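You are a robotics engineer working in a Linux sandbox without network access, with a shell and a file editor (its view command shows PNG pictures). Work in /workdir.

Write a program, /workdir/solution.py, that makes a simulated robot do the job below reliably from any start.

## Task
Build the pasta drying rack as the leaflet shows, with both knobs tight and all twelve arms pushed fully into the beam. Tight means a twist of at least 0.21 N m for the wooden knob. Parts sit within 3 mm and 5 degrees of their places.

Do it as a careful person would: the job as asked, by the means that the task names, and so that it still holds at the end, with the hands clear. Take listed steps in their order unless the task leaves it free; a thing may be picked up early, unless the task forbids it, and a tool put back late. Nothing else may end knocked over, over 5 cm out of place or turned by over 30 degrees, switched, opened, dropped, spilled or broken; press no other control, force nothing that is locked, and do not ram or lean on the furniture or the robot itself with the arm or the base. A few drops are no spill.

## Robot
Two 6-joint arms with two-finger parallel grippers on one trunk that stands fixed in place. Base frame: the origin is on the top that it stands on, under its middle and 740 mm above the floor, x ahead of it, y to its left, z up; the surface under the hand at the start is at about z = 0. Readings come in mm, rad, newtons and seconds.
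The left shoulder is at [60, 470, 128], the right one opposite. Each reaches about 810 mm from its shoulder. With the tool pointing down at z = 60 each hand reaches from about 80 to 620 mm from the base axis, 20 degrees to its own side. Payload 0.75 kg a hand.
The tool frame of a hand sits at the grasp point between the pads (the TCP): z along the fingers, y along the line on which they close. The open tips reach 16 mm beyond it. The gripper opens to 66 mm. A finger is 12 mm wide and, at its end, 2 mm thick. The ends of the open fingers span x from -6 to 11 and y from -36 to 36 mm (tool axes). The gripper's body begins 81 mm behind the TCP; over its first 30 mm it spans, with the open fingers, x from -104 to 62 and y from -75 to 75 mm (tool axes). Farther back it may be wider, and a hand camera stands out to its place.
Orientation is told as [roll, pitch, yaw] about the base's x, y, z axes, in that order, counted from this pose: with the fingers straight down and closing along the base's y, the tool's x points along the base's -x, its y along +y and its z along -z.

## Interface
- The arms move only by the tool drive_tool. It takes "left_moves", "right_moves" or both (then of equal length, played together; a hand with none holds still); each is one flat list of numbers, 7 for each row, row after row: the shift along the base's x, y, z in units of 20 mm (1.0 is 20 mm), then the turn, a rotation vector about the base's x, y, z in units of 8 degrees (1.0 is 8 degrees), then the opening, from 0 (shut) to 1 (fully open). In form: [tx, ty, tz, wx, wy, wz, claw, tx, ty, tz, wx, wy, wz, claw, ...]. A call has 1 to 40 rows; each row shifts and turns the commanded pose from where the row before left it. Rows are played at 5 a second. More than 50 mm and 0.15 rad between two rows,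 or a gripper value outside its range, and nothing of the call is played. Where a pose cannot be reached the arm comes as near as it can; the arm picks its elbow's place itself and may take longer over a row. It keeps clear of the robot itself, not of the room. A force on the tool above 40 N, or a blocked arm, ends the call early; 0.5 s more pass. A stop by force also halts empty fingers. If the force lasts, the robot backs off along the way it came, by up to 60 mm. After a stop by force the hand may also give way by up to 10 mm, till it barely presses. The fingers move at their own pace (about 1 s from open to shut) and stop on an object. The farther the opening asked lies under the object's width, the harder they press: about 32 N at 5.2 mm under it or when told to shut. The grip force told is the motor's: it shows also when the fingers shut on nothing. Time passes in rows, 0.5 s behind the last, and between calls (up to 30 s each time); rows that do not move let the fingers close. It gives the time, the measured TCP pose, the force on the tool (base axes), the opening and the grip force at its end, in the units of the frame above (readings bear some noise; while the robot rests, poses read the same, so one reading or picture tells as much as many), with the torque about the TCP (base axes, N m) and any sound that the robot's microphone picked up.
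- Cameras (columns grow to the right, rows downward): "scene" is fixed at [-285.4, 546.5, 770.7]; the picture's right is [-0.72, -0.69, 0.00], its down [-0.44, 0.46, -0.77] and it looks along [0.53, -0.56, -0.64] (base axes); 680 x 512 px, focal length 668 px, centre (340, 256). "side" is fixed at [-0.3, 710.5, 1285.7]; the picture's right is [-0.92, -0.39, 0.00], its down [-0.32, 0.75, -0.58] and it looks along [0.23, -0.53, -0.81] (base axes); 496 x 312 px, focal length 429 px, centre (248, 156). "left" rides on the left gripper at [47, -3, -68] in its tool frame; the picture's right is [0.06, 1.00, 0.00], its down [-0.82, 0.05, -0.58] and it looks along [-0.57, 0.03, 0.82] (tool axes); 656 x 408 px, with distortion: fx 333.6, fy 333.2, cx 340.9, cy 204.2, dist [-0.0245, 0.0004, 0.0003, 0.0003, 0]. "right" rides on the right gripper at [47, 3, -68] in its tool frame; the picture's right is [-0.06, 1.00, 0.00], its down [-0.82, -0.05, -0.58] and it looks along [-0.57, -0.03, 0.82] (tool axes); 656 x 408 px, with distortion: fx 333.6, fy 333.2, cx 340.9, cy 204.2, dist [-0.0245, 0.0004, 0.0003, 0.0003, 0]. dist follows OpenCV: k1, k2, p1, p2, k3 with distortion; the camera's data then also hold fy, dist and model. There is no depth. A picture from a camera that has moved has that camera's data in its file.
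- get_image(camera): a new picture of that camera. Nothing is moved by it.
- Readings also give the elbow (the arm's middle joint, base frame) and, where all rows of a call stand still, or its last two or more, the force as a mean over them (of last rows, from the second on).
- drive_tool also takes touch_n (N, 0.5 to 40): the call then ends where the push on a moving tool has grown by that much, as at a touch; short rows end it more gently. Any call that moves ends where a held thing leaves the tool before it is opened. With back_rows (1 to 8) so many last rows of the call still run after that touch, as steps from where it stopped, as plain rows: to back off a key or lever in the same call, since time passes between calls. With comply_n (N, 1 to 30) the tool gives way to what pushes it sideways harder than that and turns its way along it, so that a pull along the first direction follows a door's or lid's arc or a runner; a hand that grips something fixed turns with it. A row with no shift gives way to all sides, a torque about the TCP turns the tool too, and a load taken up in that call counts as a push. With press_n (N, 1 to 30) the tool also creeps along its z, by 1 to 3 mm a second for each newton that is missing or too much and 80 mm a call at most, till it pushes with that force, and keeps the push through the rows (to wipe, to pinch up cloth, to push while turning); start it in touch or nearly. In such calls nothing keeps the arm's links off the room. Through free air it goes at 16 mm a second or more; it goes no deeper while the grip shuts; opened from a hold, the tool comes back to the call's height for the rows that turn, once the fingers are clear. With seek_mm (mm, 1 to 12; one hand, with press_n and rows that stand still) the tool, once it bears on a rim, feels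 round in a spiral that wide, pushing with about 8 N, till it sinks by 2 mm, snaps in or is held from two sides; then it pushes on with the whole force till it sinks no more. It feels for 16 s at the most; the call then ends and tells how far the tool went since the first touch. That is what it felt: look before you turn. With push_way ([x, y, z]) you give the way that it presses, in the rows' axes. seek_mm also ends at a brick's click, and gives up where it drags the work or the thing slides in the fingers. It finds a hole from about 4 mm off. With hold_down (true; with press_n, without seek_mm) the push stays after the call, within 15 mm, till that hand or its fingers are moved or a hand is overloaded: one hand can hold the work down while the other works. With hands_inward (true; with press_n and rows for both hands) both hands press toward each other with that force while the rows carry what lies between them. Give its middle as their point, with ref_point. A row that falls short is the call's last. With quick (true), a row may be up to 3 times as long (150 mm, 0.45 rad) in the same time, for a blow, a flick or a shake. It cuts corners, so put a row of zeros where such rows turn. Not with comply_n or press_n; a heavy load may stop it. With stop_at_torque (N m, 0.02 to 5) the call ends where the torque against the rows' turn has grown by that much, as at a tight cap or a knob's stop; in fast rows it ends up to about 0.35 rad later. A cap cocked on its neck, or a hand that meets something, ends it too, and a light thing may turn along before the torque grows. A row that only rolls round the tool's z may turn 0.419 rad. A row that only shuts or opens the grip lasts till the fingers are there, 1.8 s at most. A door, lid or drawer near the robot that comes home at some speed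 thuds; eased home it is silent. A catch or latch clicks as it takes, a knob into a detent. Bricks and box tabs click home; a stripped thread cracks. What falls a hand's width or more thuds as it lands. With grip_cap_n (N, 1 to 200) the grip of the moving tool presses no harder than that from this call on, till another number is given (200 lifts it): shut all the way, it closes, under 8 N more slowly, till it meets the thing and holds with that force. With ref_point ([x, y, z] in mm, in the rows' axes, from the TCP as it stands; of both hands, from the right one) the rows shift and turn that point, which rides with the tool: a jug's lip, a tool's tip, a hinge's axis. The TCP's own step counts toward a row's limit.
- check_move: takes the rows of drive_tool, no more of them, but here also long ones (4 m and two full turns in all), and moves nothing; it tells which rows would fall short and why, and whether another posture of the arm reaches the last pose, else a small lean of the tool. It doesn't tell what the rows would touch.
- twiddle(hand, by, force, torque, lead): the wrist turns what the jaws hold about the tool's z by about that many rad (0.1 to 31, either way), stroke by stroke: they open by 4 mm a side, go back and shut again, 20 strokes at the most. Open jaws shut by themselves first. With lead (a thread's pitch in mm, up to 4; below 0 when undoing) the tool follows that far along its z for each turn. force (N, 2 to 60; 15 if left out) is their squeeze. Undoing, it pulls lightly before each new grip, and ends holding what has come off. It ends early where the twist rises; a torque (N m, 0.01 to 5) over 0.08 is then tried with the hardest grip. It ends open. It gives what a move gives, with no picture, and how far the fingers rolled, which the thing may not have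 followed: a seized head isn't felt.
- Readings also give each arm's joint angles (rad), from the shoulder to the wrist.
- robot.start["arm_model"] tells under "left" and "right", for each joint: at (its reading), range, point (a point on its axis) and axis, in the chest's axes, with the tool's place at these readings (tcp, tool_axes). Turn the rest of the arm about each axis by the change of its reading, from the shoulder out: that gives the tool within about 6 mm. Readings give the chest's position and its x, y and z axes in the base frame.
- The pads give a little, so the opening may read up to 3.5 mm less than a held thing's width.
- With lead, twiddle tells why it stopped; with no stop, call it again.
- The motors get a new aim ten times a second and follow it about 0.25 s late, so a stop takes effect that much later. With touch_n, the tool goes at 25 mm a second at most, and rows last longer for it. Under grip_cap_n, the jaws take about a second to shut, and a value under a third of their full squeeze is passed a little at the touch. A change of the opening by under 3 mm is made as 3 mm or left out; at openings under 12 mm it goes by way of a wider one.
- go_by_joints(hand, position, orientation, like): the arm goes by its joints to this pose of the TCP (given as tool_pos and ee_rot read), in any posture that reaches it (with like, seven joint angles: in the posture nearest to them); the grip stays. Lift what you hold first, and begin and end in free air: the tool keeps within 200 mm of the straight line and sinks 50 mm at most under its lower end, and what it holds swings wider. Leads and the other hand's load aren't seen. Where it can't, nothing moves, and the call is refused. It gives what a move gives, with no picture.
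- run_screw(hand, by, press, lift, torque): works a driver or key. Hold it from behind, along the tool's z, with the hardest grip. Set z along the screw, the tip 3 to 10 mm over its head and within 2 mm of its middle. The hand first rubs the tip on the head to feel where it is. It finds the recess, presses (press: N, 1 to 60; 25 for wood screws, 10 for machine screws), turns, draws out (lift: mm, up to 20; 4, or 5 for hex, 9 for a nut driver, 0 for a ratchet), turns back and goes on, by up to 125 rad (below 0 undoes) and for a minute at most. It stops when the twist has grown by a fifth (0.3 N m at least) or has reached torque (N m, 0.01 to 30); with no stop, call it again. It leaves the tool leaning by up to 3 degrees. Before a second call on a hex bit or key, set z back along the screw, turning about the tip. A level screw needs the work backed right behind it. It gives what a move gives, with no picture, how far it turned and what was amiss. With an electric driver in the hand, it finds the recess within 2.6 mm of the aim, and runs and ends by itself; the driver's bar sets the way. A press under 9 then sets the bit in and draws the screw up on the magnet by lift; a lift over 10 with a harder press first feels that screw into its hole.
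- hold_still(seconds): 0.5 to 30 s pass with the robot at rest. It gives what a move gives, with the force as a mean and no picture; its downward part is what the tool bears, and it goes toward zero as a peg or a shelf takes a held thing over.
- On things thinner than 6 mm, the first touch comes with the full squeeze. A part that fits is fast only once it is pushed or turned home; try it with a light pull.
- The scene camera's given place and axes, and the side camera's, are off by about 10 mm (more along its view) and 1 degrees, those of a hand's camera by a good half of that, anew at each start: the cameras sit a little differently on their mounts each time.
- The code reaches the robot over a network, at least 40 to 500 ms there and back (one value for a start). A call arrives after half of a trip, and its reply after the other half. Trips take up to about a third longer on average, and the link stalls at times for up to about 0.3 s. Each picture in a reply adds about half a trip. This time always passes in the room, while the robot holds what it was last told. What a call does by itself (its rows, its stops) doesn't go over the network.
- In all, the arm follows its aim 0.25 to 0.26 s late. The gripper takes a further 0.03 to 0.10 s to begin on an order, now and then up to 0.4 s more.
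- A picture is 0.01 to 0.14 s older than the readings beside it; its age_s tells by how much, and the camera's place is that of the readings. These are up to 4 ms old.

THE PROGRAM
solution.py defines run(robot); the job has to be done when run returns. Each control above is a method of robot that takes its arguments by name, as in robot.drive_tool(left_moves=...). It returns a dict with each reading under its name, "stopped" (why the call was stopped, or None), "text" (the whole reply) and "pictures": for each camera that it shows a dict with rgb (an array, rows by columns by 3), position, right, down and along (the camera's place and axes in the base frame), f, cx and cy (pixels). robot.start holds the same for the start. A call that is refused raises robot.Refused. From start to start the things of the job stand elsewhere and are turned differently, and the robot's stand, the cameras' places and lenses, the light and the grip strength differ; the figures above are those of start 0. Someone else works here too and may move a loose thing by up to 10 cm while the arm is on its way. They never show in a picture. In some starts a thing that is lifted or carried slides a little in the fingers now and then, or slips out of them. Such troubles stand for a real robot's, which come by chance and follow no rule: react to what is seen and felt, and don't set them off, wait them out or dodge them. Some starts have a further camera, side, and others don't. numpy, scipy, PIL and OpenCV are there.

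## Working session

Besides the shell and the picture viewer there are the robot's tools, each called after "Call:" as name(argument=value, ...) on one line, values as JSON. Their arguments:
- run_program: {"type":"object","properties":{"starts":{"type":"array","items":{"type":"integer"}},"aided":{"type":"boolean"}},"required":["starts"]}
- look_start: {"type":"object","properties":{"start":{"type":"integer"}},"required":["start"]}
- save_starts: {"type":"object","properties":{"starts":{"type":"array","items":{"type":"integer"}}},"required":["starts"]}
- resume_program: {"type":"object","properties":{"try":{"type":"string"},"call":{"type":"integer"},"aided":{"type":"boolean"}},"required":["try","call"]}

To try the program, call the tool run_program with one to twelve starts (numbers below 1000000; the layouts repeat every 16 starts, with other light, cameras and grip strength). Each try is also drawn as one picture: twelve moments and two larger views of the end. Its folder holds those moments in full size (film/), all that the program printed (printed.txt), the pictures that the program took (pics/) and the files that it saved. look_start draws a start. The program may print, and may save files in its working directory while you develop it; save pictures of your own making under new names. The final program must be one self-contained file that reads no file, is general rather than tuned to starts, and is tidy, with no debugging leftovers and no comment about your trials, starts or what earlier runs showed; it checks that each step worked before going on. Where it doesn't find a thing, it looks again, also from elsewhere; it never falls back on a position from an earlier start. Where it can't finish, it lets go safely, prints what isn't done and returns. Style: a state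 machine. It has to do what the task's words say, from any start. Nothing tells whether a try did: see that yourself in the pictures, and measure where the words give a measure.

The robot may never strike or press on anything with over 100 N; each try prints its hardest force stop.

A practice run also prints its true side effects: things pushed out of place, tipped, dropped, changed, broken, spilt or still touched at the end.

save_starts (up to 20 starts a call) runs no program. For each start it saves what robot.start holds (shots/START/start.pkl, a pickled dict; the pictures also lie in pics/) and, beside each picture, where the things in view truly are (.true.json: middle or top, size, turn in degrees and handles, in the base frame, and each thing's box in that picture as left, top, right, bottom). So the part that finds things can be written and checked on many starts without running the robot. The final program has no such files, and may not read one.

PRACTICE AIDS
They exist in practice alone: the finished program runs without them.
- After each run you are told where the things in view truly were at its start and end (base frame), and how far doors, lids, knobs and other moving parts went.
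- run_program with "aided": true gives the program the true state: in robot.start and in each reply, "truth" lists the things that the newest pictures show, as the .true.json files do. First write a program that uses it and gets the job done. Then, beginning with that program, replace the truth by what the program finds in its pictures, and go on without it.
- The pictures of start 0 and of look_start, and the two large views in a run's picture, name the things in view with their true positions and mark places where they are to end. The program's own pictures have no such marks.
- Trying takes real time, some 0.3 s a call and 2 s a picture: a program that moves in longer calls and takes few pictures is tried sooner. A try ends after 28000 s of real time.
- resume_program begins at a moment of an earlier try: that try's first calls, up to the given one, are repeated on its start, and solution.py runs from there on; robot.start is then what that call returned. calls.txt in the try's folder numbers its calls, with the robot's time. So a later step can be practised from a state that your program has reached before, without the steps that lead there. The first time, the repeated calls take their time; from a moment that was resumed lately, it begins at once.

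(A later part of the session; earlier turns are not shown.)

```bash
cd /workdir && ls && wc -l src/*.py solution.py && cat dev/e27.py && cat dev/build.py
```

```text
dev
pics
runs
shots
solution.py
src
start0
tmp
   101 src/a_geometry.py
   146 src/b_shapes.py
   265 src/c_match.py
    63 src/d_arm.py
   118 src/e_belief.py
   175 src/f_hand.py
   186 src/g_room.py
   315 src/h_sight.py
   132 src/i_motion.py
   386 src/j_plan.py
   359 src/k_skills.py
   271 src/l_job.py
  2608 solution.py
  5125 total
def main(robot, job):
    job = Job(robot); rng = np.random.default_rng(int(robot.start['pictures']['scene']['rgb'].sum()))
    todo, insert, choose = set(DROPS), Job.insert, Job.choose
    class Stop(Exception): pass
    def dropping(self):
        k = self.seats.index(self.seat)
        if k not in todo: return insert(self)
        todo.discard(k); hand = self.plan.hand; entries = self.planner.entries(self.plan, self.seat)
        path = [hand.q] + self.room.route(hand, hand.posture(entries[0].hover))
        path[-1] = path[-2] + rng.uniform(0.6, 1) * (path[-1] - path[-2])
        self.move(hand, path[1:]); self.grip(hand, OPEN); note('DROP', k)
        raise Trouble('test drop')
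    def stopping(self):
        if all(s.done for s in job.seats[:STOP_AFTER]): raise Stop()
        return choose(self)
    Job.insert, Job.choose = dropping, stopping
    try: job.run()
    except Stop: print('stopped as planned')
    finally: print([(i, t[:36]) for i, s in enumerate(job.seats) for t in s.troubles[:4] if t != 'test drop'], 'mends', sum(s.mends for s in job.seats))
DROPS, STOP_AFTER = (1, 2, 5, 8), 9
"""build.py final | build.py MAIN.py [checkpoint]"""
import sys, glob, re, base64
def source(dev):
    text = '\n\n'.join(open(f).read() for f in sorted(glob.glob('/workdir/src/[a-z]_*.py')))
    lines = [l for l in text.split('\n') if not (l.endswith('# dev') and (not dev or l.startswith('from ')))]
    imports = sorted({l for l in lines if re.match(r'(import|from) ', l)}, key=lambda l: (l.startswith('from'), l))
    body = re.sub(r'\n{4,}', '\n\n\n', '\n'.join(l for l in lines if l not in imports)).strip('\n')
    return open('/workdir/src/head.txt').read() + '\n'.join(imports) + '\n\n\n' + body + '\n'
if __name__ == '__main__':
    if sys.argv[1] == 'final': text = source(False)
    else:
        text = source(True) + open('/workdir/dev/harness.py').read() + open(sys.argv[1]).read()
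        if len(sys.argv) > 2:
            text += '\nRESUME_AT = %d\nRESUME = %r\n' % (int(re.findall(r'c(\d+)\.pkl', sys.argv[2])[0]), base64.b85encode(open(sys.argv[2], 'rb').read()))
        else: text += '\nRESUME_AT = 0\nRESUME = None\n'
    compile(text, 'solution.py', 'exec')
    open('/workdir/solution.py', 'w').write(text); print(len(text.split('\n')), 'lines')
```

```bash
cd /workdir && cat src/l_job.py
```

```text
from k_skills import *  # dev


# ---------------------------------------------------------------- the job

BIG = ('base', 'beam', 'post', 'foot')
SPOTS = ((170, -250, 0), (340, -530, 0), (600, -540, 0), (330, 0, 0), (380, 220, 0), (600, 220, 0), (130, 130, 0))
PATIENCE = 8   # troubles with one part before the job is given up


class Job(Skills):
    """The state machine. Each state is a method that gives the name of the next one."""

    def __init__(self, robot):
        super().__init__(robot)
        self.planner, self.seats, self.rng = Planner(self.room), seats(), np.random.default_rng(0)
        self.state, self.seat, self.plan, self.entry, self.inspected = 'survey', self.seats[0], None, None, False

    def run(self):
        while self.state is not None:
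            note('checkpoint', self)  # dev
            note('STATE', self.state, self.seat.kind, self.seats.index(self.seat))  # dev
            try:
                self.state = getattr(self, self.state)()
            except Trouble as trouble:
                note('TROUBLE', trouble)  # dev
                self.seat.troubles.append(str(trouble))
                self.state = 'recover' if len(self.seat.troubles) < PATIENCE else 'finish'

    # -- helpers

    def view(self, hand, point, distance, **options):
        """Takes in all that shows round a point of the table. Between them, the SPOTS cover all of it."""
        if self.face(hand, np.array(point, float), distance, **options):
            sight = self.photograph(hand.name)
            sight.follow_fingers(hand)
            sight.follow_all(self.room.parts)
            sight.discover(COUNTS, tumbled=bool(self.seat.troubles))

    def loose(self, kind=None):
        return [part for part in self.room.parts if part.seat is None and part.kind != 'base' and kind in (None, part.kind)]

    def in_the_way(self, keep_free):
        solids = Solids(keep_free)
        return [part for part in self.loose() for balls in [part.balls(part.world)]
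                if solids.distance(balls[:, :3], balls[:, 3]) < 10]

    def detour(self, part):
        self.seat.detours += 1
        if self.seat.detours > 2 * PATIENCE:
            raise Trouble(f'the {part.kind} cannot be put where it should')

    def park(self, part):
        self.detour(part)
        seat = next(seat for seat in self.seats if seat.kind == part.kind and not seat.part)
        self.plan = min(self.planner.aside(part, rest, seat) for rest in self.planner.rests(part))
        if not self.plan:
            self.room.forget(part)
            raise Trouble(f'no hand can take the {part.kind}')
        return 'set_aside'

    def free(self, hand):
        """Empties a hand without dropping anything, and takes it off what it touches."""
        part = hand.load
        if part is not None:
            self.grip(hand, 0)
        if part is None:
            self.draw_back(hand)
        elif part.seat is not None:
            self.let_go(hand, part.seat)
        elif hand.gap > hand.width - 5:
            holder = self.room.all(self.seat.holder)[0].world
            entering = part.kind == 'arm' and norm(part.place - (holder @ self.seat.T)[:3, 3]) < 50
            self.glide(hand, shift(*(holder[:3, :3] @ self.seat.way * -25 if entering else 35 * EZ)) @ hand.tool.world, 0.2)
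            self.lay_down(hand, hand.origin)
        else:
            self.room.forget(part)
            hand.load = None
            self.draw_back(hand)

    def find_rack(self, hand):
        """Makes sure of where the rack stands, however it may have been pushed."""
        base = self.room.base
        for _ in range(4):
            hand.opening = OPEN
            self.face(hand, base.place, 330, way=self.rng.normal((0, -0.6 * hand.side, -1), 0.2))
            sight = self.photograph(hand.name)
            if sight.follow(base, (base, flat(base.T, 8, 4))) or sight.follow(base, (base, flat(base.T, 40, 10))):
                self.unsettle()
                sight.follow_all([part for part in self.room.parts if part is not base])
                return
        raise Trouble('the base of the rack is nowhere to be seen')

    def push_home(self):
        plan = self.planner.poking(self.seat)
        if not plan:
            raise Trouble(f'no hand can push the {self.seat.kind} home')
        if plan.hand is not self.seat.hand:
            self.rest(self.seat.hand)
        self.poke(plan, self.seat)

    # -- states

    def survey(self):
        room, pictures = self.room, self.robot.start['pictures']
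        scene = Sight(room, 'scene', pictures['scene'])
        scene.find_leaflet()
        scene.discover(BIG)
        scene.find_walls()
        for hand in room.hands[::-1]:
            Sight(room, hand.name, pictures[hand.name]).follow_fingers(hand)
            hand.opening = 30
            self.view(hand, (330, -80 + 70 * hand.side, 0), 310)
            hand.opening = OPEN
            self.view(hand, (330, -60 + 100 * hand.side, 0), 280, unlike=hand.q)
            for spot in SPOTS:
                if hand.side * spot[1] > 0:
                    self.view(hand, spot, 350)
            self.rest(hand)
        scene.find_walls()
        room.find_trays()
        room.hints[:0] = [(kind, [spot]) for kind in COUNTS for spot in SPOTS]
        note('FOUND', [len(room.all(k)) for k in COUNTS], room.back_wall, room.right_wall)  # dev
        return 'choose'

    def search(self):
        """Looks for a missing part at the next place that promises it."""
        _, marks = self.room.hints.pop()
        spot = np.mean(marks, 0)
        hand = self.room.hands[int(spot[1] < self.rng.uniform(-150, 50))]
        self.rest(self.room.other(hand))
        hand.opening = OPEN
        self.view(hand, spot, self.rng.uniform(260, 400), way=self.rng.normal(-EZ, 0.15), unlike=hand.q, marks=marks)
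        return 'choose'

    def choose(self):
        """Decides what to do next for the first seat that isn't done."""
        room = self.room
        if all(seat.done for seat in self.seats):
            return 'finish' if self.inspected else 'inspect'
        self.seat = seat = next(seat for seat in self.seats if not seat.done)
        room.hints = [(kind, spot) for kind, spot in room.hints if room.missing(kind)]
        if room.hints:
            return 'search'
        if seat.part is not None:
            return 'check'
        for kind in ('base', seat.kind):
            if room.missing(kind) and not self.loose(kind):
                room.hints += [(kind, [spot]) for spot in SPOTS]
                raise Trouble(f'a part is nowhere to be seen: {kind}')
        if seat.kind == 'foot':
            for part in self.in_the_way([(SHAPES['foot'], room.base.world @ seat.T)]):
                return self.park(part)
        if (seat.kind == 'beam' or seat.holder == 'beam' and seat.troubles) and not self.planner.rack_is_handy():
            for part in self.in_the_way(each for T in self.planner.course('beam') for each in rack_at(T)):
                return self.park(part)
            return 'shift_rack'
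        self.plan = min(self.planner.direct(part, seat) for part in self.loose(seat.kind))
        if not self.plan:
            return self.park(self.rng.choice(self.loose(seat.kind)))
        return 'fetch'

    def shift_rack(self):
        self.detour(self.room.base)
        plan = self.planner.dragging(WORK_PLACE)
        if not plan:
            raise Trouble('no hand can move the rack')
        self.rest(self.room.other(plan.hand))
        self.drag(plan)
        return 'choose'

    def set_aside(self):
        self.take(self.plan)
        self.lay_down(self.plan.hand, self.plan.goal)
        return 'choose'

    def fetch(self):
        self.take(self.plan)
        return 'insert'

    def insert(self):
        seat, plan = self.seat, self.plan
        entries = self.planner.entries(plan, seat)
        if not entries:
            raise Trouble(f'the {seat.kind} cannot be led in with this grasp')
        self.go(plan.hand, plan.hand.posture(entries[0].hover))
        self.call_helper(entries[0])
        for attempt in range(4):
            self.entry = entries[attempt // 2 % len(entries)]
            self.entry.eyes = entries[0].eyes
            if self.enter(self.entry):
                seat.part, seat.hand, seat.grasp = plan.part, plan.hand, inv(seat.T) @ plan.goal @ plan.grasp
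                seat.mends, plan.part.seat = 0, seat
                return 'fasten'
        raise Trouble(f'the {seat.kind} does not go in')

    def fasten(self):
        entry, seat, self.inspected = self.entry, self.seat, False
        if seat.kind == 'knob':
            self.bear(entry, (*entry.offset()[:2], -4), force=(0, 0, -2))
            self.screw(seat.hand, seat, FREE_RUN)
        self.let_go(seat.hand, seat)
        if seat.kind == 'foot':
            self.push_home()
        return 'check'

    def check(self):
        seat, error, limit = self.seat, None, min(2.0 + 0.3 * self.seat.mends, 2.9)
        for error in self.readings(seat):
            if error < limit:
                break
        if error is None:
            self.room.forget(seat.part)
            seat.part, seat.tight = None, False
            raise Trouble(f'the {seat.kind} is not in its seat')
        if error > limit or (seat.kind == 'knob' and not seat.tight):
            return 'mend'
        seat.done = True
        self.expect(seat)
        if seat.kind == 'knob' and all(each.done for each in self.seats if each.kind == 'knob'):
            self.clamp()
        return 'choose'

    def mend(self):
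        seat, self.inspected = self.seat, False
        seat.mends += 1
        if seat.mends % 4 == 0:
            raise Trouble(f'the {seat.kind} does not go home')
        self.rest(self.room.other(seat.hand))
        if seat.kind == 'knob':
            self.screw_on(seat.hand, seat)
        elif seat.kind == 'arm':
            self.slide_on(seat.hand, seat)
        else:
            self.push_home()
        return 'check'

    def inspect(self):
        """Has every arm checked once more, since work on one may have shaken another."""
        for seat in self.seats:
            seat.done = seat.kind != 'arm'
        self.inspected = True
        return 'choose'

    def recover(self):
        hands = sorted(self.room.hands, key=lambda hand: hand.load is not None)
        for hand in hands:
            self.free(hand)
            self.rest(hand)
        if not self.room.missing('base'):
            self.find_rack(self.room.hands[1 - len(self.seat.troubles) // 2 % 2])
        return 'choose'

    def finish(self):
        """Leaves the hands empty and clear, and tells what isn't done."""
        for hand in sorted(self.room.hands, key=lambda hand: hand.load is not None) * 2:
            try:
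                self.free(hand)
                self.rest(hand)
            except Trouble as trouble:
                print(f'The {hand.name} hand is not clear yet: {trouble}.')
        undone = [seat.kind for seat in self.seats if not seat.done]
        if undone:
            counts = ', '.join(f'{undone.count(kind)} x {kind}' for kind in dict.fromkeys(undone))
            print(f'Given up, since {self.seat.troubles[-1]}. Not fitted: {counts}.')
        else:
            print('The rack is built.')


def run(robot):
    Job(robot).run()
```

Call:
run_program(starts=[16,17,18,19,20,21,22,23,24,25,26,27], aided=true)

```text
start 16: the program ran to its end; ended at 982 s after 408 calls; force stops 0; side effects: none; picture: runs/048_start16/film.png
truly, at the start (base frame, mm): rack base middle [322.0, -143.0, 15.0], turned 87.0 degrees; cross foot middle [303.0, 68.0, 15.0], turned -2.0 degrees; rack post middle [274.0, -33.0, 15.0], turned -79.0 degrees; cross foot middle [272.0, -328.0, 15.0], turned -5.0 degrees; rack post middle [293.0, -223.0, 15.0], turned -88.0 degrees; rack beam middle [328.0, 127.0, 13.0], turned -90.0 degrees; drying arm middle [228.0, 276.0, 19.0], turned -95.0 degrees; drying arm middle [267.0, 272.0, 19.0], turned -95.0 degrees; drying arm middle [307.0, 269.0, 19.0], turned -95.0 degrees; drying arm middle [347.0, 265.0, 19.0], turned -95.0 degrees; drying arm middle [387.0, 262.0, 19.0], turned -95.0 degrees; drying arm middle [427.0, 259.0, 19.0], turned -95.0 degrees; drying arm middle [266.0, -515.0, 19.0], turned -96.0 degrees; drying arm middle [306.0, -519.0, 19.0], turned -96.0 degrees; drying arm middle [346.0, -523.0, 19.0], turned -96.0 degrees; drying arm middle [386.0, -527.0, 19.0], turned -96.0 degrees
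truly, at the end (base frame, mm): rack base middle [320.0, -142.0, 15.0], turned 87.0 degrees; cross foot middle [215.0, -136.0, 15.0], turned -93.0 degrees; rack post middle [377.0, -176.0, 45.0], turned 99.0 degrees; cross foot middle [425.0, -148.0, 15.0], turned 87.0 degrees; rack post middle [366.0, -145.0, 139.0], turned 177.0 degrees; rack beam middle [328.0, 127.0, 13.0], turned -90.0 degrees; drying arm middle [228.0, 276.0, 19.0], turned -95.0 degrees; drying arm middle [267.0, 272.0, 19.0], turned -95.0 degrees; drying arm middle [307.0, 269.0, 19.0], turned -95.0 degrees; drying arm middle [347.0, 265.0, 19.0], turned -95.0 degrees; drying arm middle [387.0, 262.0, 19.0], turned -95.0 degrees; drying arm middle [427.0, 259.0, 19.0], turned -95.0 degrees; drying arm middle [266.0, -515.0, 19.0], turned -96.0 degrees; drying arm middle [306.0, -519.0, 19.0], turned -96.0 degrees; drying arm middle [346.0, -523.0, 19.0], turned -96.0 degrees; drying arm middle [386.0, -527.0, 19.0], turned -96.0 degrees
Given up, since a part is nowhere to be seen: post. Not fitted: 1 x post, 1 x beam, 2 x knob, 12 x arm.
[(0, 'the post is not where it was'), (3, 'a part is nowhere to be seen: post'), (3, 'a part is nowhere to be seen: post'), (3, 'a part is nowhere to be seen: post'), (3, 'a part is nowhere to be seen: post')] mends 0
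calls 408 real 970 s, cpu 173 s

start 17: the program ran to its end; ended at 1268 s after 738 calls; force stops 0; side effects: none; picture: runs/048_start17/film.png
truly, at the start (base frame, mm): rack base middle [335.0, -86.0, 15.0], turned -89.0 degrees; cross foot middle [145.0, -4.0, 15.0], turned -90.0 degrees; rack post middle [326.0, 20.0, 15.0], turned -101.0 degrees; cross foot middle [326.0, -317.0, 15.0], turned -8.0 degrees; rack post middle [301.0, -182.0, 15.0], turned -85.0 degrees; rack beam middle [371.0, 123.0, 13.0], turned -92.0 degrees; drying arm middle [221.0, 281.0, 19.0], turned -93.0 degrees; drying arm middle [261.0, 279.0, 19.0], turned -93.0 degrees; drying arm middle [301.0, 277.0, 19.0], turned -93.0 degrees; drying arm middle [340.0, 275.0, 19.0], turned -93.0 degrees; drying arm middle [380.0, 273.0, 19.0], turned -93.0 degrees; drying arm middle [420.0, 271.0, 19.0], turned -93.0 degrees; drying arm middle [228.0, -506.0, 19.0], turned -95.0 degrees; drying arm middle [267.0, -510.0, 19.0], turned -95.0 degrees; drying arm middle [307.0, -514.0, 19.0], turned -95.0 degrees; drying arm middle [347.0, -518.0, 19.0], turned -95.0 degrees
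truly, at the end (base frame, mm): rack base middle [233.0, -88.0, 15.0], turned -85.0 degrees; cross foot middle [338.0, -79.0, 15.0], turned -85.0 degrees; rack post middle [187.0, -92.0, 139.0], turned -176.0 degrees; cross foot middle [129.0, -97.0, 15.0], turned -85.0 degrees; rack post middle [279.0, -84.0, 139.0], turned 4.0 degrees; rack beam middle [234.0, -88.0, 243.0], turned 96.0 degrees; drying arm middle [221.0, 281.0, 19.0], turned -93.0 degrees; drying arm middle [261.0, 279.0, 19.0], turned -93.0 degrees; drying arm middle [301.0, 277.0, 19.0], turned -93.0 degrees; drying arm middle [157.0, -18.0, 239.0], turned 96.0 degrees; drying arm middle [229.0, 71.0, 5.0], turned 143.0 degrees; drying arm middle [110.0, -23.0, 239.0], turned 97.0 degrees; drying arm middle [228.0, -506.0, 19.0], turned -95.0 degrees; drying arm middle [267.0, -510.0, 19.0], turned -95.0 degrees; drying arm middle [307.0, -514.0, 19.0], turned -95.0 degrees; drying arm middle [347.0, -518.0, 19.0], turned -95.0 degrees
stopped as planned
[(2, 'the post is not where it was')] mends 0
calls 738 real 1424 s, cpu 120 s

start 18: the program ran to its end; ended at 1200 s after 669 calls; force stops 0; side effects: none; picture: runs/048_start18/film.png
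truly, at the start (base frame, mm): rack base middle [344.0, -158.0, 15.0], turned 100.0 degrees; cross foot middle [104.0, -86.0, 15.0], turned 11.0 degrees; rack post middle [365.0, -57.0, 15.0], turned -90.0 degrees; cross foot middle [420.0, -339.0, 15.0], turned 14.0 degrees; rack post middle [276.0, -260.0, 15.0], turned -93.0 degrees; rack beam middle [382.0, 79.0, 13.0], turned -91.0 degrees; drying arm middle [280.0, 230.0, 19.0], turned -100.0 degrees; drying arm middle [319.0, 223.0, 19.0], turned -100.0 degrees; drying arm middle [359.0, 216.0, 19.0], turned -100.0 degrees; drying arm middle [398.0, 210.0, 19.0], turned -100.0 degrees; drying arm middle [438.0, 203.0, 19.0], turned -100.0 degrees; drying arm middle [477.0, 196.0, 19.0], turned -100.0 degrees; drying arm middle [252.0, -587.0, 19.0], turned -87.0 degrees; drying arm middle [292.0, -585.0, 19.0], turned -87.0 degrees; drying arm middle [332.0, -583.0, 19.0], turned -87.0 degrees; drying arm middle [372.0, -581.0, 19.0], turned -87.0 degrees
truly, at the end (base frame, mm): rack base middle [236.0, -88.0, 15.0], turned 99.0 degrees; cross foot middle [340.0, -71.0, 15.0], turned -81.0 degrees; rack post middle [191.0, -95.0, 139.0], turned -81.0 degrees; cross foot middle [133.0, -105.0, 15.0], turned -81.0 degrees; rack post middle [282.0, -81.0, 139.0], turned 8.0 degrees; rack beam middle [237.0, -87.0, 243.0], turned 99.0 degrees; drying arm middle [280.0, 230.0, 19.0], turned -100.0 degrees; drying arm middle [319.0, 223.0, 19.0], turned -100.0 degrees; drying arm middle [359.0, 216.0, 19.0], turned -100.0 degrees; drying arm middle [398.0, 210.0, 19.0], turned -100.0 degrees; drying arm middle [438.0, 203.0, 19.0], turned -100.0 degrees; drying arm middle [477.0, 196.0, 19.0], turned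 -100.0 degrees; drying arm middle [252.0, -587.0, 19.0], turned -87.0 degrees; drying arm middle [292.0, -585.0, 19.0], turned -87.0 degrees; drying arm middle [332.0, -583.0, 19.0], turned -87.0 degrees; drying arm middle [372.0, -581.0, 19.0], turned -87.0 degrees
Given up, since no hand can take the knob. Not fitted: 2 x knob, 12 x arm.
[(4, 'the beam is not where it was'), (4, 'the beam does not go in'), (5, 'the knob does not go in'), (5, 'the base of the rack is nowhere to b'), (5, 'the post is not where it was')] mends 0
calls 669 real 1322 s, cpu 149 s

start 19: the program ran to its end; ended at 797 s after 362 calls; force stops 0; side effects: none; picture: runs/048_start19/film.png
truly, at the start (base frame, mm): rack base middle [288.0, -143.0, 15.0], turned -83.0 degrees; cross foot middle [117.0, 91.0, 15.0], turned 86.0 degrees; rack post middle [314.0, 33.0, 15.0], turned -95.0 degrees; cross foot middle [298.0, -363.0, 15.0], turned 3.0 degrees; rack post middle [303.0, -261.0, 15.0], turned -84.0 degrees; rack beam middle [333.0, 116.0, 13.0], turned -93.0 degrees; drying arm middle [297.0, 268.0, 19.0], turned -96.0 degrees; drying arm middle [337.0, 264.0, 19.0], turned -96.0 degrees; drying arm middle [376.0, 259.0, 19.0], turned -96.0 degrees; drying arm middle [416.0, 255.0, 19.0], turned -96.0 degrees; drying arm middle [456.0, 251.0, 19.0], turned -96.0 degrees; drying arm middle [496.0, 246.0, 19.0], turned -96.0 degrees; drying arm middle [294.0, -519.0, 19.0], turned -74.0 degrees; drying arm middle [332.0, -508.0, 19.0], turned -74.0 degrees; drying arm middle [371.0, -496.0, 19.0], turned -74.0 degrees; drying arm middle [409.0, -485.0, 19.0], turned -74.0 degrees
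truly, at the end (base frame, mm): rack base middle [283.0, -142.0, 15.0], turned -83.0 degrees; cross foot middle [179.0, -156.0, 15.0], turned 97.0 degrees; rack post middle [329.0, -136.0, 139.0], turned -172.0 degrees; cross foot middle [387.0, -129.0, 15.0], turned 97.0 degrees; rack post middle [269.0, -127.0, 45.0], turned 103.0 degrees; rack beam middle [333.0, 116.0, 13.0], turned -93.0 degrees; drying arm middle [297.0, 268.0, 19.0], turned -96.0 degrees; drying arm middle [337.0, 264.0, 19.0], turned -96.0 degrees; drying arm middle [376.0, 259.0, 19.0], turned -96.0 degrees; drying arm middle [416.0, 255.0, 19.0], turned -96.0 degrees; drying arm middle [456.0, 251.0, 19.0], turned -96.0 degrees; drying arm middle [496.0, 246.0, 19.0], turned -96.0 degrees; drying arm middle [294.0, -519.0, 19.0], turned -74.0 degrees; drying arm middle [332.0, -508.0, 19.0], turned -74.0 degrees; drying arm middle [371.0, -496.0, 19.0], turned -74.0 degrees; drying arm middle [409.0, -485.0, 19.0], turned -74.0 degrees
Given up, since a part is nowhere to be seen: post. Not fitted: 1 x post, 1 x beam, 2 x knob, 12 x arm.
[(3, 'a part is nowhere to be seen: post'), (3, 'a part is nowhere to be seen: post'), (3, 'a part is nowhere to be seen: post'), (3, 'a part is nowhere to be seen: post')] mends 0
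calls 362 real 829 s, cpu 134 s

start 20: the program ran to its end; ended at 1378 s after 634 calls; force stops 0; side effects: none; picture: runs/048_start20/film.png
truly, at the start (base frame, mm): rack base middle [386.0, -146.0, 15.0], turned -91.0 degrees; cross foot middle [216.0, -222.0, 15.0], turned 88.0 degrees; rack post middle [316.0, -27.0, 15.0], turned -90.0 degrees; cross foot middle [389.0, -346.0, 15.0], turned 32.0 degrees; rack post middle [382.0, -234.0, 15.0], turned -87.0 degrees; rack beam middle [221.0, 88.0, 13.0], turned -108.0 degrees; drying arm middle [298.0, 244.0, 19.0], turned -90.0 degrees; drying arm middle [338.0, 244.0, 19.0], turned -90.0 degrees; drying arm middle [378.0, 244.0, 19.0], turned -90.0 degrees; drying arm middle [418.0, 244.0, 19.0], turned -90.0 degrees; drying arm middle [458.0, 244.0, 19.0], turned -90.0 degrees; drying arm middle [498.0, 244.0, 19.0], turned -90.0 degrees; drying arm middle [254.0, -571.0, 19.0], turned -77.0 degrees; drying arm middle [293.0, -562.0, 19.0], turned -77.0 degrees; drying arm middle [332.0, -553.0, 19.0], turned -77.0 degrees; drying arm middle [371.0, -544.0, 19.0], turned -77.0 degrees
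truly, at the end (base frame, mm): rack base middle [239.0, -86.0, 15.0], turned -84.0 degrees; cross foot middle [135.0, -96.0, 15.0], turned -84.0 degrees; rack post middle [191.0, -91.0, 139.0], turned -84.0 degrees; cross foot middle [344.0, -76.0, 15.0], turned -84.0 degrees; rack post middle [285.0, -81.0, 139.0], turned 96.0 degrees; rack beam middle [143.0, -91.0, 240.0], turned -88.0 degrees; drying arm middle [298.0, 244.0, 19.0], turned -90.0 degrees; drying arm middle [338.0, 244.0, 19.0], turned -90.0 degrees; drying arm middle [378.0, 244.0, 19.0], turned -90.0 degrees; drying arm middle [418.0, 244.0, 19.0], turned -90.0 degrees; drying arm middle [458.0, 244.0, 19.0], turned -90.0 degrees; drying arm middle [498.0, 244.0, 19.0], turned -90.0 degrees; drying arm middle [254.0, -571.0, 19.0], turned -77.0 degrees; drying arm middle [293.0, -562.0, 19.0], turned -77.0 degrees; drying arm middle [332.0, -553.0, 19.0], turned -77.0 degrees; drying arm middle [371.0, -544.0, 19.0], turned -77.0 degrees
Given up, since a part is nowhere to be seen: beam. Not fitted: 1 x beam, 2 x knob, 12 x arm.
[(0, 'the foot does not go in'), (4, 'the beam does not go home'), (4, 'the beam is not in its seat'), (4, 'a part is nowhere to be seen: beam'), (4, 'a part is nowhere to be seen: beam')] mends 4
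calls 634 real 1326 s, cpu 138 s

start 21: the program ran to its end; ended at 1536 s after 794 calls; force stops 5, the hardest at 53 N; side effects: none; picture: runs/048_start21/film.png
truly, at the start (base frame, mm): rack base middle [253.0, -182.0, 15.0], turned 87.0 degrees; cross foot middle [137.0, -57.0, 15.0], turned -178.0 degrees; rack post middle [366.0, -66.0, 15.0], turned -95.0 degrees; cross foot middle [296.0, -375.0, 15.0], turned 173.0 degrees; rack post middle [315.0, -305.0, 15.0], turned -85.0 degrees; rack beam middle [371.0, 89.0, 13.0], turned -96.0 degrees; drying arm middle [287.0, 218.0, 19.0], turned -91.0 degrees; drying arm middle [327.0, 218.0, 19.0], turned -91.0 degrees; drying arm middle [367.0, 217.0, 19.0], turned -91.0 degrees; drying arm middle [407.0, 216.0, 19.0], turned -91.0 degrees; drying arm middle [447.0, 215.0, 19.0], turned -91.0 degrees; drying arm middle [487.0, 214.0, 19.0], turned -91.0 degrees; drying arm middle [274.0, -533.0, 19.0], turned -91.0 degrees; drying arm middle [314.0, -534.0, 19.0], turned -91.0 degrees; drying arm middle [354.0, -535.0, 19.0], turned -91.0 degrees; drying arm middle [394.0, -536.0, 19.0], turned -91.0 degrees
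truly, at the end (base frame, mm): rack base middle [236.0, -78.0, 15.0], turned 95.0 degrees; cross foot middle [341.0, -69.0, 15.0], turned -85.0 degrees; rack post middle [281.0, -74.0, 139.0], turned 95.0 degrees; cross foot middle [132.0, -88.0, 15.0], turned -85.0 degrees; rack post middle [190.0, -82.0, 139.0], turned -175.0 degrees; rack beam middle [235.0, -78.0, 243.0], turned 95.0 degrees; drying arm middle [287.0, 218.0, 19.0], turned -91.0 degrees; drying arm middle [327.0, 218.0, 19.0], turned -91.0 degrees; drying arm middle [367.0, 217.0, 19.0], turned -91.0 degrees; drying arm middle [407.0, 216.0, 19.0], turned -91.0 degrees; drying arm middle [447.0, 215.0, 19.0], turned -91.0 degrees; drying arm middle [487.0, 214.0, 19.0], turned -91.0 degrees; drying arm middle [274.0, -533.0, 19.0], turned -91.0 degrees; drying arm middle [314.0, -534.0, 19.0], turned -91.0 degrees; drying arm middle [354.0, -535.0, 19.0], turned -91.0 degrees; drying arm middle [394.0, -536.0, 19.0], turned -91.0 degrees
Given up, since no hand can take the knob. Not fitted: 2 x knob, 12 x arm.
[(2, 'the post is not in its seat'), (2, 'stopped in row 13 (right hand): the '), (2, 'stopped in row 4 (right hand): the f'), (3, 'a part is nowhere to be seen: post'), (5, 'no hand can take the knob'), (5, 'no hand can take the knob'), (5, 'no hand can take the knob')] mends 0
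calls 794 real 1661 s, cpu 189 s

start 22: the program ran to its end; ended at 1377 s after 781 calls; force stops 0; side effects: none; picture: runs/048_start22/film.png
truly, at the start (base frame, mm): rack base middle [363.0, -162.0, 15.0], turned -82.0 degrees; cross foot middle [583.0, 211.0, 15.0], turned 84.0 degrees; rack post middle [314.0, -27.0, 15.0], turned -109.0 degrees; cross foot middle [398.0, -340.0, 15.0], turned -177.0 degrees; rack post middle [317.0, -272.0, 15.0], turned -93.0 degrees; rack beam middle [128.0, 134.0, 13.0], turned -174.0 degrees; drying arm middle [282.0, 164.0, 19.0], turned -84.0 degrees; drying arm middle [322.0, 168.0, 19.0], turned -84.0 degrees; drying arm middle [362.0, 172.0, 19.0], turned -84.0 degrees; drying arm middle [402.0, 176.0, 19.0], turned -84.0 degrees; drying arm middle [441.0, 180.0, 19.0], turned -84.0 degrees; drying arm middle [481.0, 184.0, 19.0], turned -84.0 degrees; drying arm middle [345.0, -502.0, 19.0], turned -99.0 degrees; drying arm middle [385.0, -508.0, 19.0], turned -99.0 degrees; drying arm middle [425.0, -514.0, 19.0], turned -99.0 degrees; drying arm middle [464.0, -520.0, 19.0], turned -99.0 degrees
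truly, at the end (base frame, mm): rack base middle [230.0, -88.0, 15.0], turned -84.0 degrees; cross foot middle [126.0, -100.0, 15.0], turned 97.0 degrees; rack post middle [185.0, -93.0, 139.0], turned -174.0 degrees; cross foot middle [335.0, -76.0, 15.0], turned 96.0 degrees; rack post middle [275.0, -83.0, 139.0], turned 6.0 degrees; rack beam middle [230.0, -89.0, 243.0], turned 97.0 degrees; drying arm middle [282.0, 164.0, 19.0], turned -84.0 degrees; drying arm middle [322.0, 168.0, 19.0], turned -84.0 degrees; drying arm middle [362.0, 172.0, 19.0], turned -84.0 degrees; drying arm middle [153.0, -20.0, 239.0], turned -83.0 degrees; drying arm middle [221.0, 27.0, 5.0], turned -83.0 degrees; drying arm middle [107.0, -26.0, 239.0], turned -83.0 degrees; drying arm middle [345.0, -502.0, 19.0], turned -99.0 degrees; drying arm middle [385.0, -508.0, 19.0], turned -99.0 degrees; drying arm middle [425.0, -514.0, 19.0], turned -99.0 degrees; drying arm middle [464.0, -520.0, 19.0], turned -99.0 degrees
stopped as planned
[(6, 'no hand can take the knob'), (6, 'the knob is not where it was'), (6, 'the knob is not where it was'), (6, 'no hand can take the knob')] mends 0
calls 781 real 1506 s, cpu 138 s

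start 23: the program ran to its end; ended at 1076 s after 581 calls; force stops 0; side effects: none; picture: runs/048_start23/film.png
truly, at the start (base frame, mm): rack base middle [299.0, -156.0, 15.0], turned -107.0 degrees; cross foot middle [132.0, 234.0, 15.0], turned -123.0 degrees; rack post middle [379.0, -46.0, 15.0], turned -88.0 degrees; cross foot middle [222.0, -358.0, 15.0], turned 178.0 degrees; rack post middle [340.0, -268.0, 15.0], turned -87.0 degrees; rack beam middle [624.0, 205.0, 13.0], turned -5.0 degrees; drying arm middle [257.0, 189.0, 19.0], turned -92.0 degrees; drying arm middle [297.0, 187.0, 19.0], turned -92.0 degrees; drying arm middle [337.0, 186.0, 19.0], turned -92.0 degrees; drying arm middle [377.0, 184.0, 19.0], turned -92.0 degrees; drying arm middle [417.0, 182.0, 19.0], turned -92.0 degrees; drying arm middle [457.0, 181.0, 19.0], turned -92.0 degrees; drying arm middle [231.0, -476.0, 19.0], turned -111.0 degrees; drying arm middle [268.0, -491.0, 19.0], turned -111.0 degrees; drying arm middle [305.0, -505.0, 19.0], turned -111.0 degrees; drying arm middle [343.0, -519.0, 19.0], turned -111.0 degrees
truly, at the end (base frame, mm): rack base middle [236.0, -91.0, 15.0], turned -87.0 degrees; cross foot middle [131.0, -96.0, 15.0], turned 93.0 degrees; rack post middle [281.0, -88.0, 139.0], turned 2.0 degrees; cross foot middle [341.0, -85.0, 15.0], turned -87.0 degrees; rack post middle [190.0, -93.0, 139.0], turned -177.0 degrees; rack beam middle [236.0, -91.0, 243.0], turned -87.0 degrees; drying arm middle [257.0, 189.0, 19.0], turned -92.0 degrees; drying arm middle [297.0, 187.0, 19.0], turned -92.0 degrees; drying arm middle [337.0, 186.0, 19.0], turned -92.0 degrees; drying arm middle [377.0, 184.0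, 19.0], turned -92.0 degrees; drying arm middle [417.0, 182.0, 19.0], turned -92.0 degrees; drying arm middle [457.0, 181.0, 19.0], turned -92.0 degrees; drying arm middle [231.0, -476.0, 19.0], turned -111.0 degrees; drying arm middle [268.0, -491.0, 19.0], turned -111.0 degrees; drying arm middle [305.0, -505.0, 19.0], turned -111.0 degrees; drying arm middle [343.0, -519.0, 19.0], turned -111.0 degrees
Given up, since no hand can take the knob. Not fitted: 1 x knob, 12 x arm.
[(5, 'something keeps the fingers from the'), (6, 'no hand can take the knob'), (6, 'no hand can take the knob'), (6, 'no hand can take the knob'), (6, 'no hand can take the knob')] mends 0
calls 581 real 1146 s, cpu 141 s

start 24: the program ran to its end; ended at 1692 s after 999 calls; force stops 0; side effects: none; picture: runs/048_start24/film.png
truly, at the start (base frame, mm): rack base middle [202.0, -143.0, 15.0], turned -98.0 degrees; cross foot middle [399.0, -144.0, 15.0], turned -109.0 degrees; rack post middle [329.0, -2.0, 15.0], turned -90.0 degrees; cross foot middle [381.0, -386.0, 15.0], turned -22.0 degrees; rack post middle [315.0, -271.0, 15.0], turned -89.0 degrees; rack beam middle [287.0, 67.0, 13.0], turned 97.0 degrees; drying arm middle [169.0, 235.0, 19.0], turned -85.0 degrees; drying arm middle [209.0, 238.0, 19.0], turned -85.0 degrees; drying arm middle [249.0, 241.0, 19.0], turned -85.0 degrees; drying arm middle [288.0, 245.0, 19.0], turned -85.0 degrees; drying arm middle [328.0, 248.0, 19.0], turned -85.0 degrees; drying arm middle [368.0, 252.0, 19.0], turned -85.0 degrees; drying arm middle [202.0, -530.0, 19.0], turned -94.0 degrees; drying arm middle [242.0, -533.0, 19.0], turned -94.0 degrees; drying arm middle [282.0, -535.0, 19.0], turned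 -94.0 degrees; drying arm middle [322.0, -538.0, 19.0], turned -94.0 degrees
truly, at the end (base frame, mm): rack base middle [225.0, -82.0, 15.0], turned -87.0 degrees; cross foot middle [125.0, -88.0, 23.0], turned 93.0 degrees; rack post middle [270.0, -79.0, 139.0], turned -177.0 degrees; cross foot middle [330.0, -75.0, 15.0], turned 93.0 degrees; rack post middle [180.0, -85.0, 139.0], turned -87.0 degrees; rack beam middle [225.0, -82.0, 243.0], turned -86.0 degrees; drying arm middle [169.0, 235.0, 19.0], turned -85.0 degrees; drying arm middle [209.0, 238.0, 19.0], turned -85.0 degrees; drying arm middle [249.0, 241.0, 19.0], turned -85.0 degrees; drying arm middle [152.0, -10.0, 239.0], turned 93.0 degrees; drying arm middle [160.0, 34.0, 5.0], turned 106.0 degrees; drying arm middle [106.0, -13.0, 239.0], turned 94.0 degrees; drying arm middle [202.0, -530.0, 19.0], turned -94.0 degrees; drying arm middle [242.0, -533.0, 19.0], turned -94.0 degrees; drying arm middle [282.0, -535.0, 19.0], turned -94.0 degrees; drying arm middle [322.0, -538.0, 19.0], turned -94.0 degrees
stopped as planned
[(1, 'the foot does not go in'), (1, 'the foot does not go in'), (1, 'the foot does not go in'), (2, 'the post is not where it was'), (5, 'no hand can take the knob')] mends 0
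calls 999 real 1848 s, cpu 146 s

start 25: the program ran to its end; ended at 1119 s after 565 calls; force stops 1, the hardest at 46 N; side effects: none; picture: runs/048_start25/film.png
truly, at the start (base frame, mm): rack base middle [375.0, -184.0, 15.0], turned -85.0 degrees; cross foot middle [346.0, 25.0, 15.0], turned -4.0 degrees; rack post middle [362.0, -63.0, 15.0], turned -84.0 degrees; cross foot middle [291.0, -345.0, 15.0], turned 177.0 degrees; rack post middle [341.0, -280.0, 15.0], turned -85.0 degrees; rack beam middle [149.0, 96.0, 13.0], turned -164.0 degrees; drying arm middle [312.0, 236.0, 19.0], turned -85.0 degrees; drying arm middle [352.0, 240.0, 19.0], turned -85.0 degrees; drying arm middle [392.0, 243.0, 19.0], turned -85.0 degrees; drying arm middle [432.0, 246.0, 19.0], turned -85.0 degrees; drying arm middle [472.0, 250.0, 19.0], turned -85.0 degrees; drying arm middle [512.0, 253.0, 19.0], turned -85.0 degrees; drying arm middle [284.0, -479.0, 19.0], turned -119.0 degrees; drying arm middle [319.0, -499.0, 19.0], turned -119.0 degrees; drying arm middle [354.0, -518.0, 19.0], turned -119.0 degrees; drying arm middle [390.0, -537.0, 19.0], turned -119.0 degrees
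truly, at the end (base frame, mm): rack base middle [239.0, -87.0, 15.0], turned -85.0 degrees; cross foot middle [134.0, -97.0, 15.0], turned -85.0 degrees; rack post middle [284.0, -82.0, 139.0], turned 5.0 degrees; cross foot middle [343.0, -77.0, 15.0], turned 95.0 degrees; rack post middle [193.0, -91.0, 139.0], turned -85.0 degrees; rack beam middle [240.0, -87.0, 243.0], turned 96.0 degrees; drying arm middle [312.0, 238.0, 19.0], turned -85.0 degrees; drying arm middle [352.0, 241.0, 19.0], turned -85.0 degrees; drying arm middle [358.0, 291.0, 23.0], turned -96.0 degrees; drying arm middle [432.0, 248.0, 19.0], turned -85.0 degrees; drying arm middle [472.0, 252.0, 19.0], turned -85.0 degrees; drying arm middle [512.0, 255.0, 19.0], turned -85.0 degrees; drying arm middle [284.0, -479.0, 19.0], turned -119.0 degrees; drying arm middle [319.0, -499.0, 19.0], turned -119.0 degrees; drying arm middle [354.0, -518.0, 19.0], turned -119.0 degrees; drying arm middle [390.0, -537.0, 19.0], turned -119.0 degrees
Given up, since no hand can take the knob. Not fitted: 1 x knob, 12 x arm.
[(1, 'stopped in row 14 (right hand): the '), (2, 'the post is not where it was'), (5, 'no hand can take the knob'), (5, 'no hand can take the knob'), (6, 'no hand can take the knob'), (6, 'no hand can take the knob'), (6, 'no hand can take the knob'), (6, 'no hand can take the knob')] mends 0
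calls 565 real 1167 s, cpu 139 s

start 26: the program ran to its end; ended at 1119 s after 588 calls; force stops 0; side effects: none; picture: runs/048_start26/film.png
truly, at the start (base frame, mm): rack base middle [388.0, -146.0, 15.0], turned -83.0 degrees; cross foot middle [149.0, -191.0, 15.0], turned -101.0 degrees; rack post middle [379.0, -52.0, 15.0], turned -90.0 degrees; cross foot middle [333.0, -445.0, 15.0], turned 8.0 degrees; rack post middle [377.0, -314.0, 15.0], turned -87.0 degrees; rack beam middle [263.0, 28.0, 13.0], turned -97.0 degrees; drying arm middle [362.0, 179.0, 19.0], turned -73.0 degrees; drying arm middle [400.0, 190.0, 19.0], turned -73.0 degrees; drying arm middle [439.0, 202.0, 19.0], turned -73.0 degrees; drying arm middle [477.0, 214.0, 19.0], turned -73.0 degrees; drying arm middle [515.0, 226.0, 19.0], turned -73.0 degrees; drying arm middle [553.0, 237.0, 19.0], turned -73.0 degrees; drying arm middle [197.0, -568.0, 19.0], turned -94.0 degrees; drying arm middle [236.0, -570.0, 19.0], turned -94.0 degrees; drying arm middle [276.0, -573.0, 19.0], turned -94.0 degrees; drying arm middle [316.0, -576.0, 19.0], turned -94.0 degrees
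truly, at the end (base frame, mm): rack base middle [234.0, -85.0, 15.0], turned -84.0 degrees; cross foot middle [339.0, -75.0, 15.0], turned 96.0 degrees; rack post middle [280.0, -80.0, 139.0], turned 5.0 degrees; cross foot middle [130.0, -96.0, 15.0], turned 96.0 degrees; rack post middle [188.0, -90.0, 139.0], turned -84.0 degrees; rack beam middle [235.0, -86.0, 243.0], turned -84.0 degrees; drying arm middle [362.0, 179.0, 19.0], turned -73.0 degrees; drying arm middle [400.0, 190.0, 19.0], turned -73.0 degrees; drying arm middle [439.0, 202.0, 19.0], turned -73.0 degrees; drying arm middle [477.0, 214.0, 19.0], turned -73.0 degrees; drying arm middle [515.0, 226.0, 19.0], turned -73.0 degrees; drying arm middle [553.0, 237.0, 19.0], turned -73.0 degrees; drying arm middle [197.0, -568.0, 19.0], turned -94.0 degrees; drying arm middle [236.0, -570.0, 19.0], turned -94.0 degrees; drying arm middle [276.0, -573.0, 19.0], turned -94.0 degrees; drying arm middle [316.0, -576.0, 19.0], turned -94.0 degrees
Given up, since no hand can take the knob. Not fitted: 1 x knob, 12 x arm.
[(6, 'no hand can take the knob'), (6, 'no hand can take the knob'), (6, 'no hand can take the knob'), (6, 'no hand can take the knob')] mends 0
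calls 588 real 1225 s, cpu 140 s

start 27: the program ran to its end; ended at 1460 s after 722 calls; force stops 0; side effects: none; picture: runs/048_start27/film.png
truly, at the start (base frame, mm): rack base middle [385.0, -155.0, 15.0], turned -99.0 degrees; cross foot middle [404.0, 1.0, 15.0], turned 5.0 degrees; rack post middle [402.0, -58.0, 15.0], turned -89.0 degrees; cross foot middle [378.0, -393.0, 15.0], turned 178.0 degrees; rack post middle [346.0, -297.0, 15.0], turned -94.0 degrees; rack beam middle [374.0, 71.0, 13.0], turned -95.0 degrees; drying arm middle [356.0, 202.0, 19.0], turned -76.0 degrees; drying arm middle [394.0, 211.0, 19.0], turned -76.0 degrees; drying arm middle [433.0, 221.0, 19.0], turned -76.0 degrees; drying arm middle [472.0, 230.0, 19.0], turned -76.0 degrees; drying arm middle [511.0, 240.0, 19.0], turned -76.0 degrees; drying arm middle [550.0, 249.0, 19.0], turned -76.0 degrees; drying arm middle [225.0, -559.0, 19.0], turned -73.0 degrees; drying arm middle [263.0, -547.0, 19.0], turned -73.0 degrees; drying arm middle [302.0, -535.0, 19.0], turned -73.0 degrees; drying arm middle [340.0, -523.0, 19.0], turned -73.0 degrees
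truly, at the end (base frame, mm): rack base middle [243.0, -84.0, 15.0], turned -84.0 degrees; cross foot middle [139.0, -95.0, 15.0], turned -84.0 degrees; rack post middle [289.0, -79.0, 139.0], turned -84.0 degrees; cross foot middle [348.0, -73.0, 15.0], turned -84.0 degrees; rack post middle [198.0, -88.0, 139.0], turned -84.0 degrees; rack beam middle [244.0, -84.0, 243.0], turned 97.0 degrees; drying arm middle [356.0, 202.0, 19.0], turned -76.0 degrees; drying arm middle [394.0, 211.0, 19.0], turned -76.0 degrees; drying arm middle [433.0, 221.0, 19.0], turned -76.0 degrees; drying arm middle [472.0, 230.0, 19.0], turned -76.0 degrees; drying arm middle [511.0, 240.0, 19.0], turned -76.0 degrees; drying arm middle [550.0, 249.0, 19.0], turned -76.0 degrees; drying arm middle [225.0, -559.0, 19.0], turned -73.0 degrees; drying arm middle [263.0, -547.0, 19.0], turned -73.0 degrees; drying arm middle [302.0, -535.0, 19.0], turned -73.0 degrees; drying arm middle [340.0, -523.0, 19.0], turned -73.0 degrees
Given up, since no hand can take the knob. Not fitted: 1 x knob, 12 x arm.
[(2, 'the post is not where it was'), (5, 'stopped in row 7 (right hand): the h'), (6, 'a part is nowhere to be seen: knob'), (6, 'no hand can take the knob'), (6, 'no hand can take the knob'), (6, 'no hand can take the knob')] mends 1
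calls 722 real 1519 s, cpu 132 s
```

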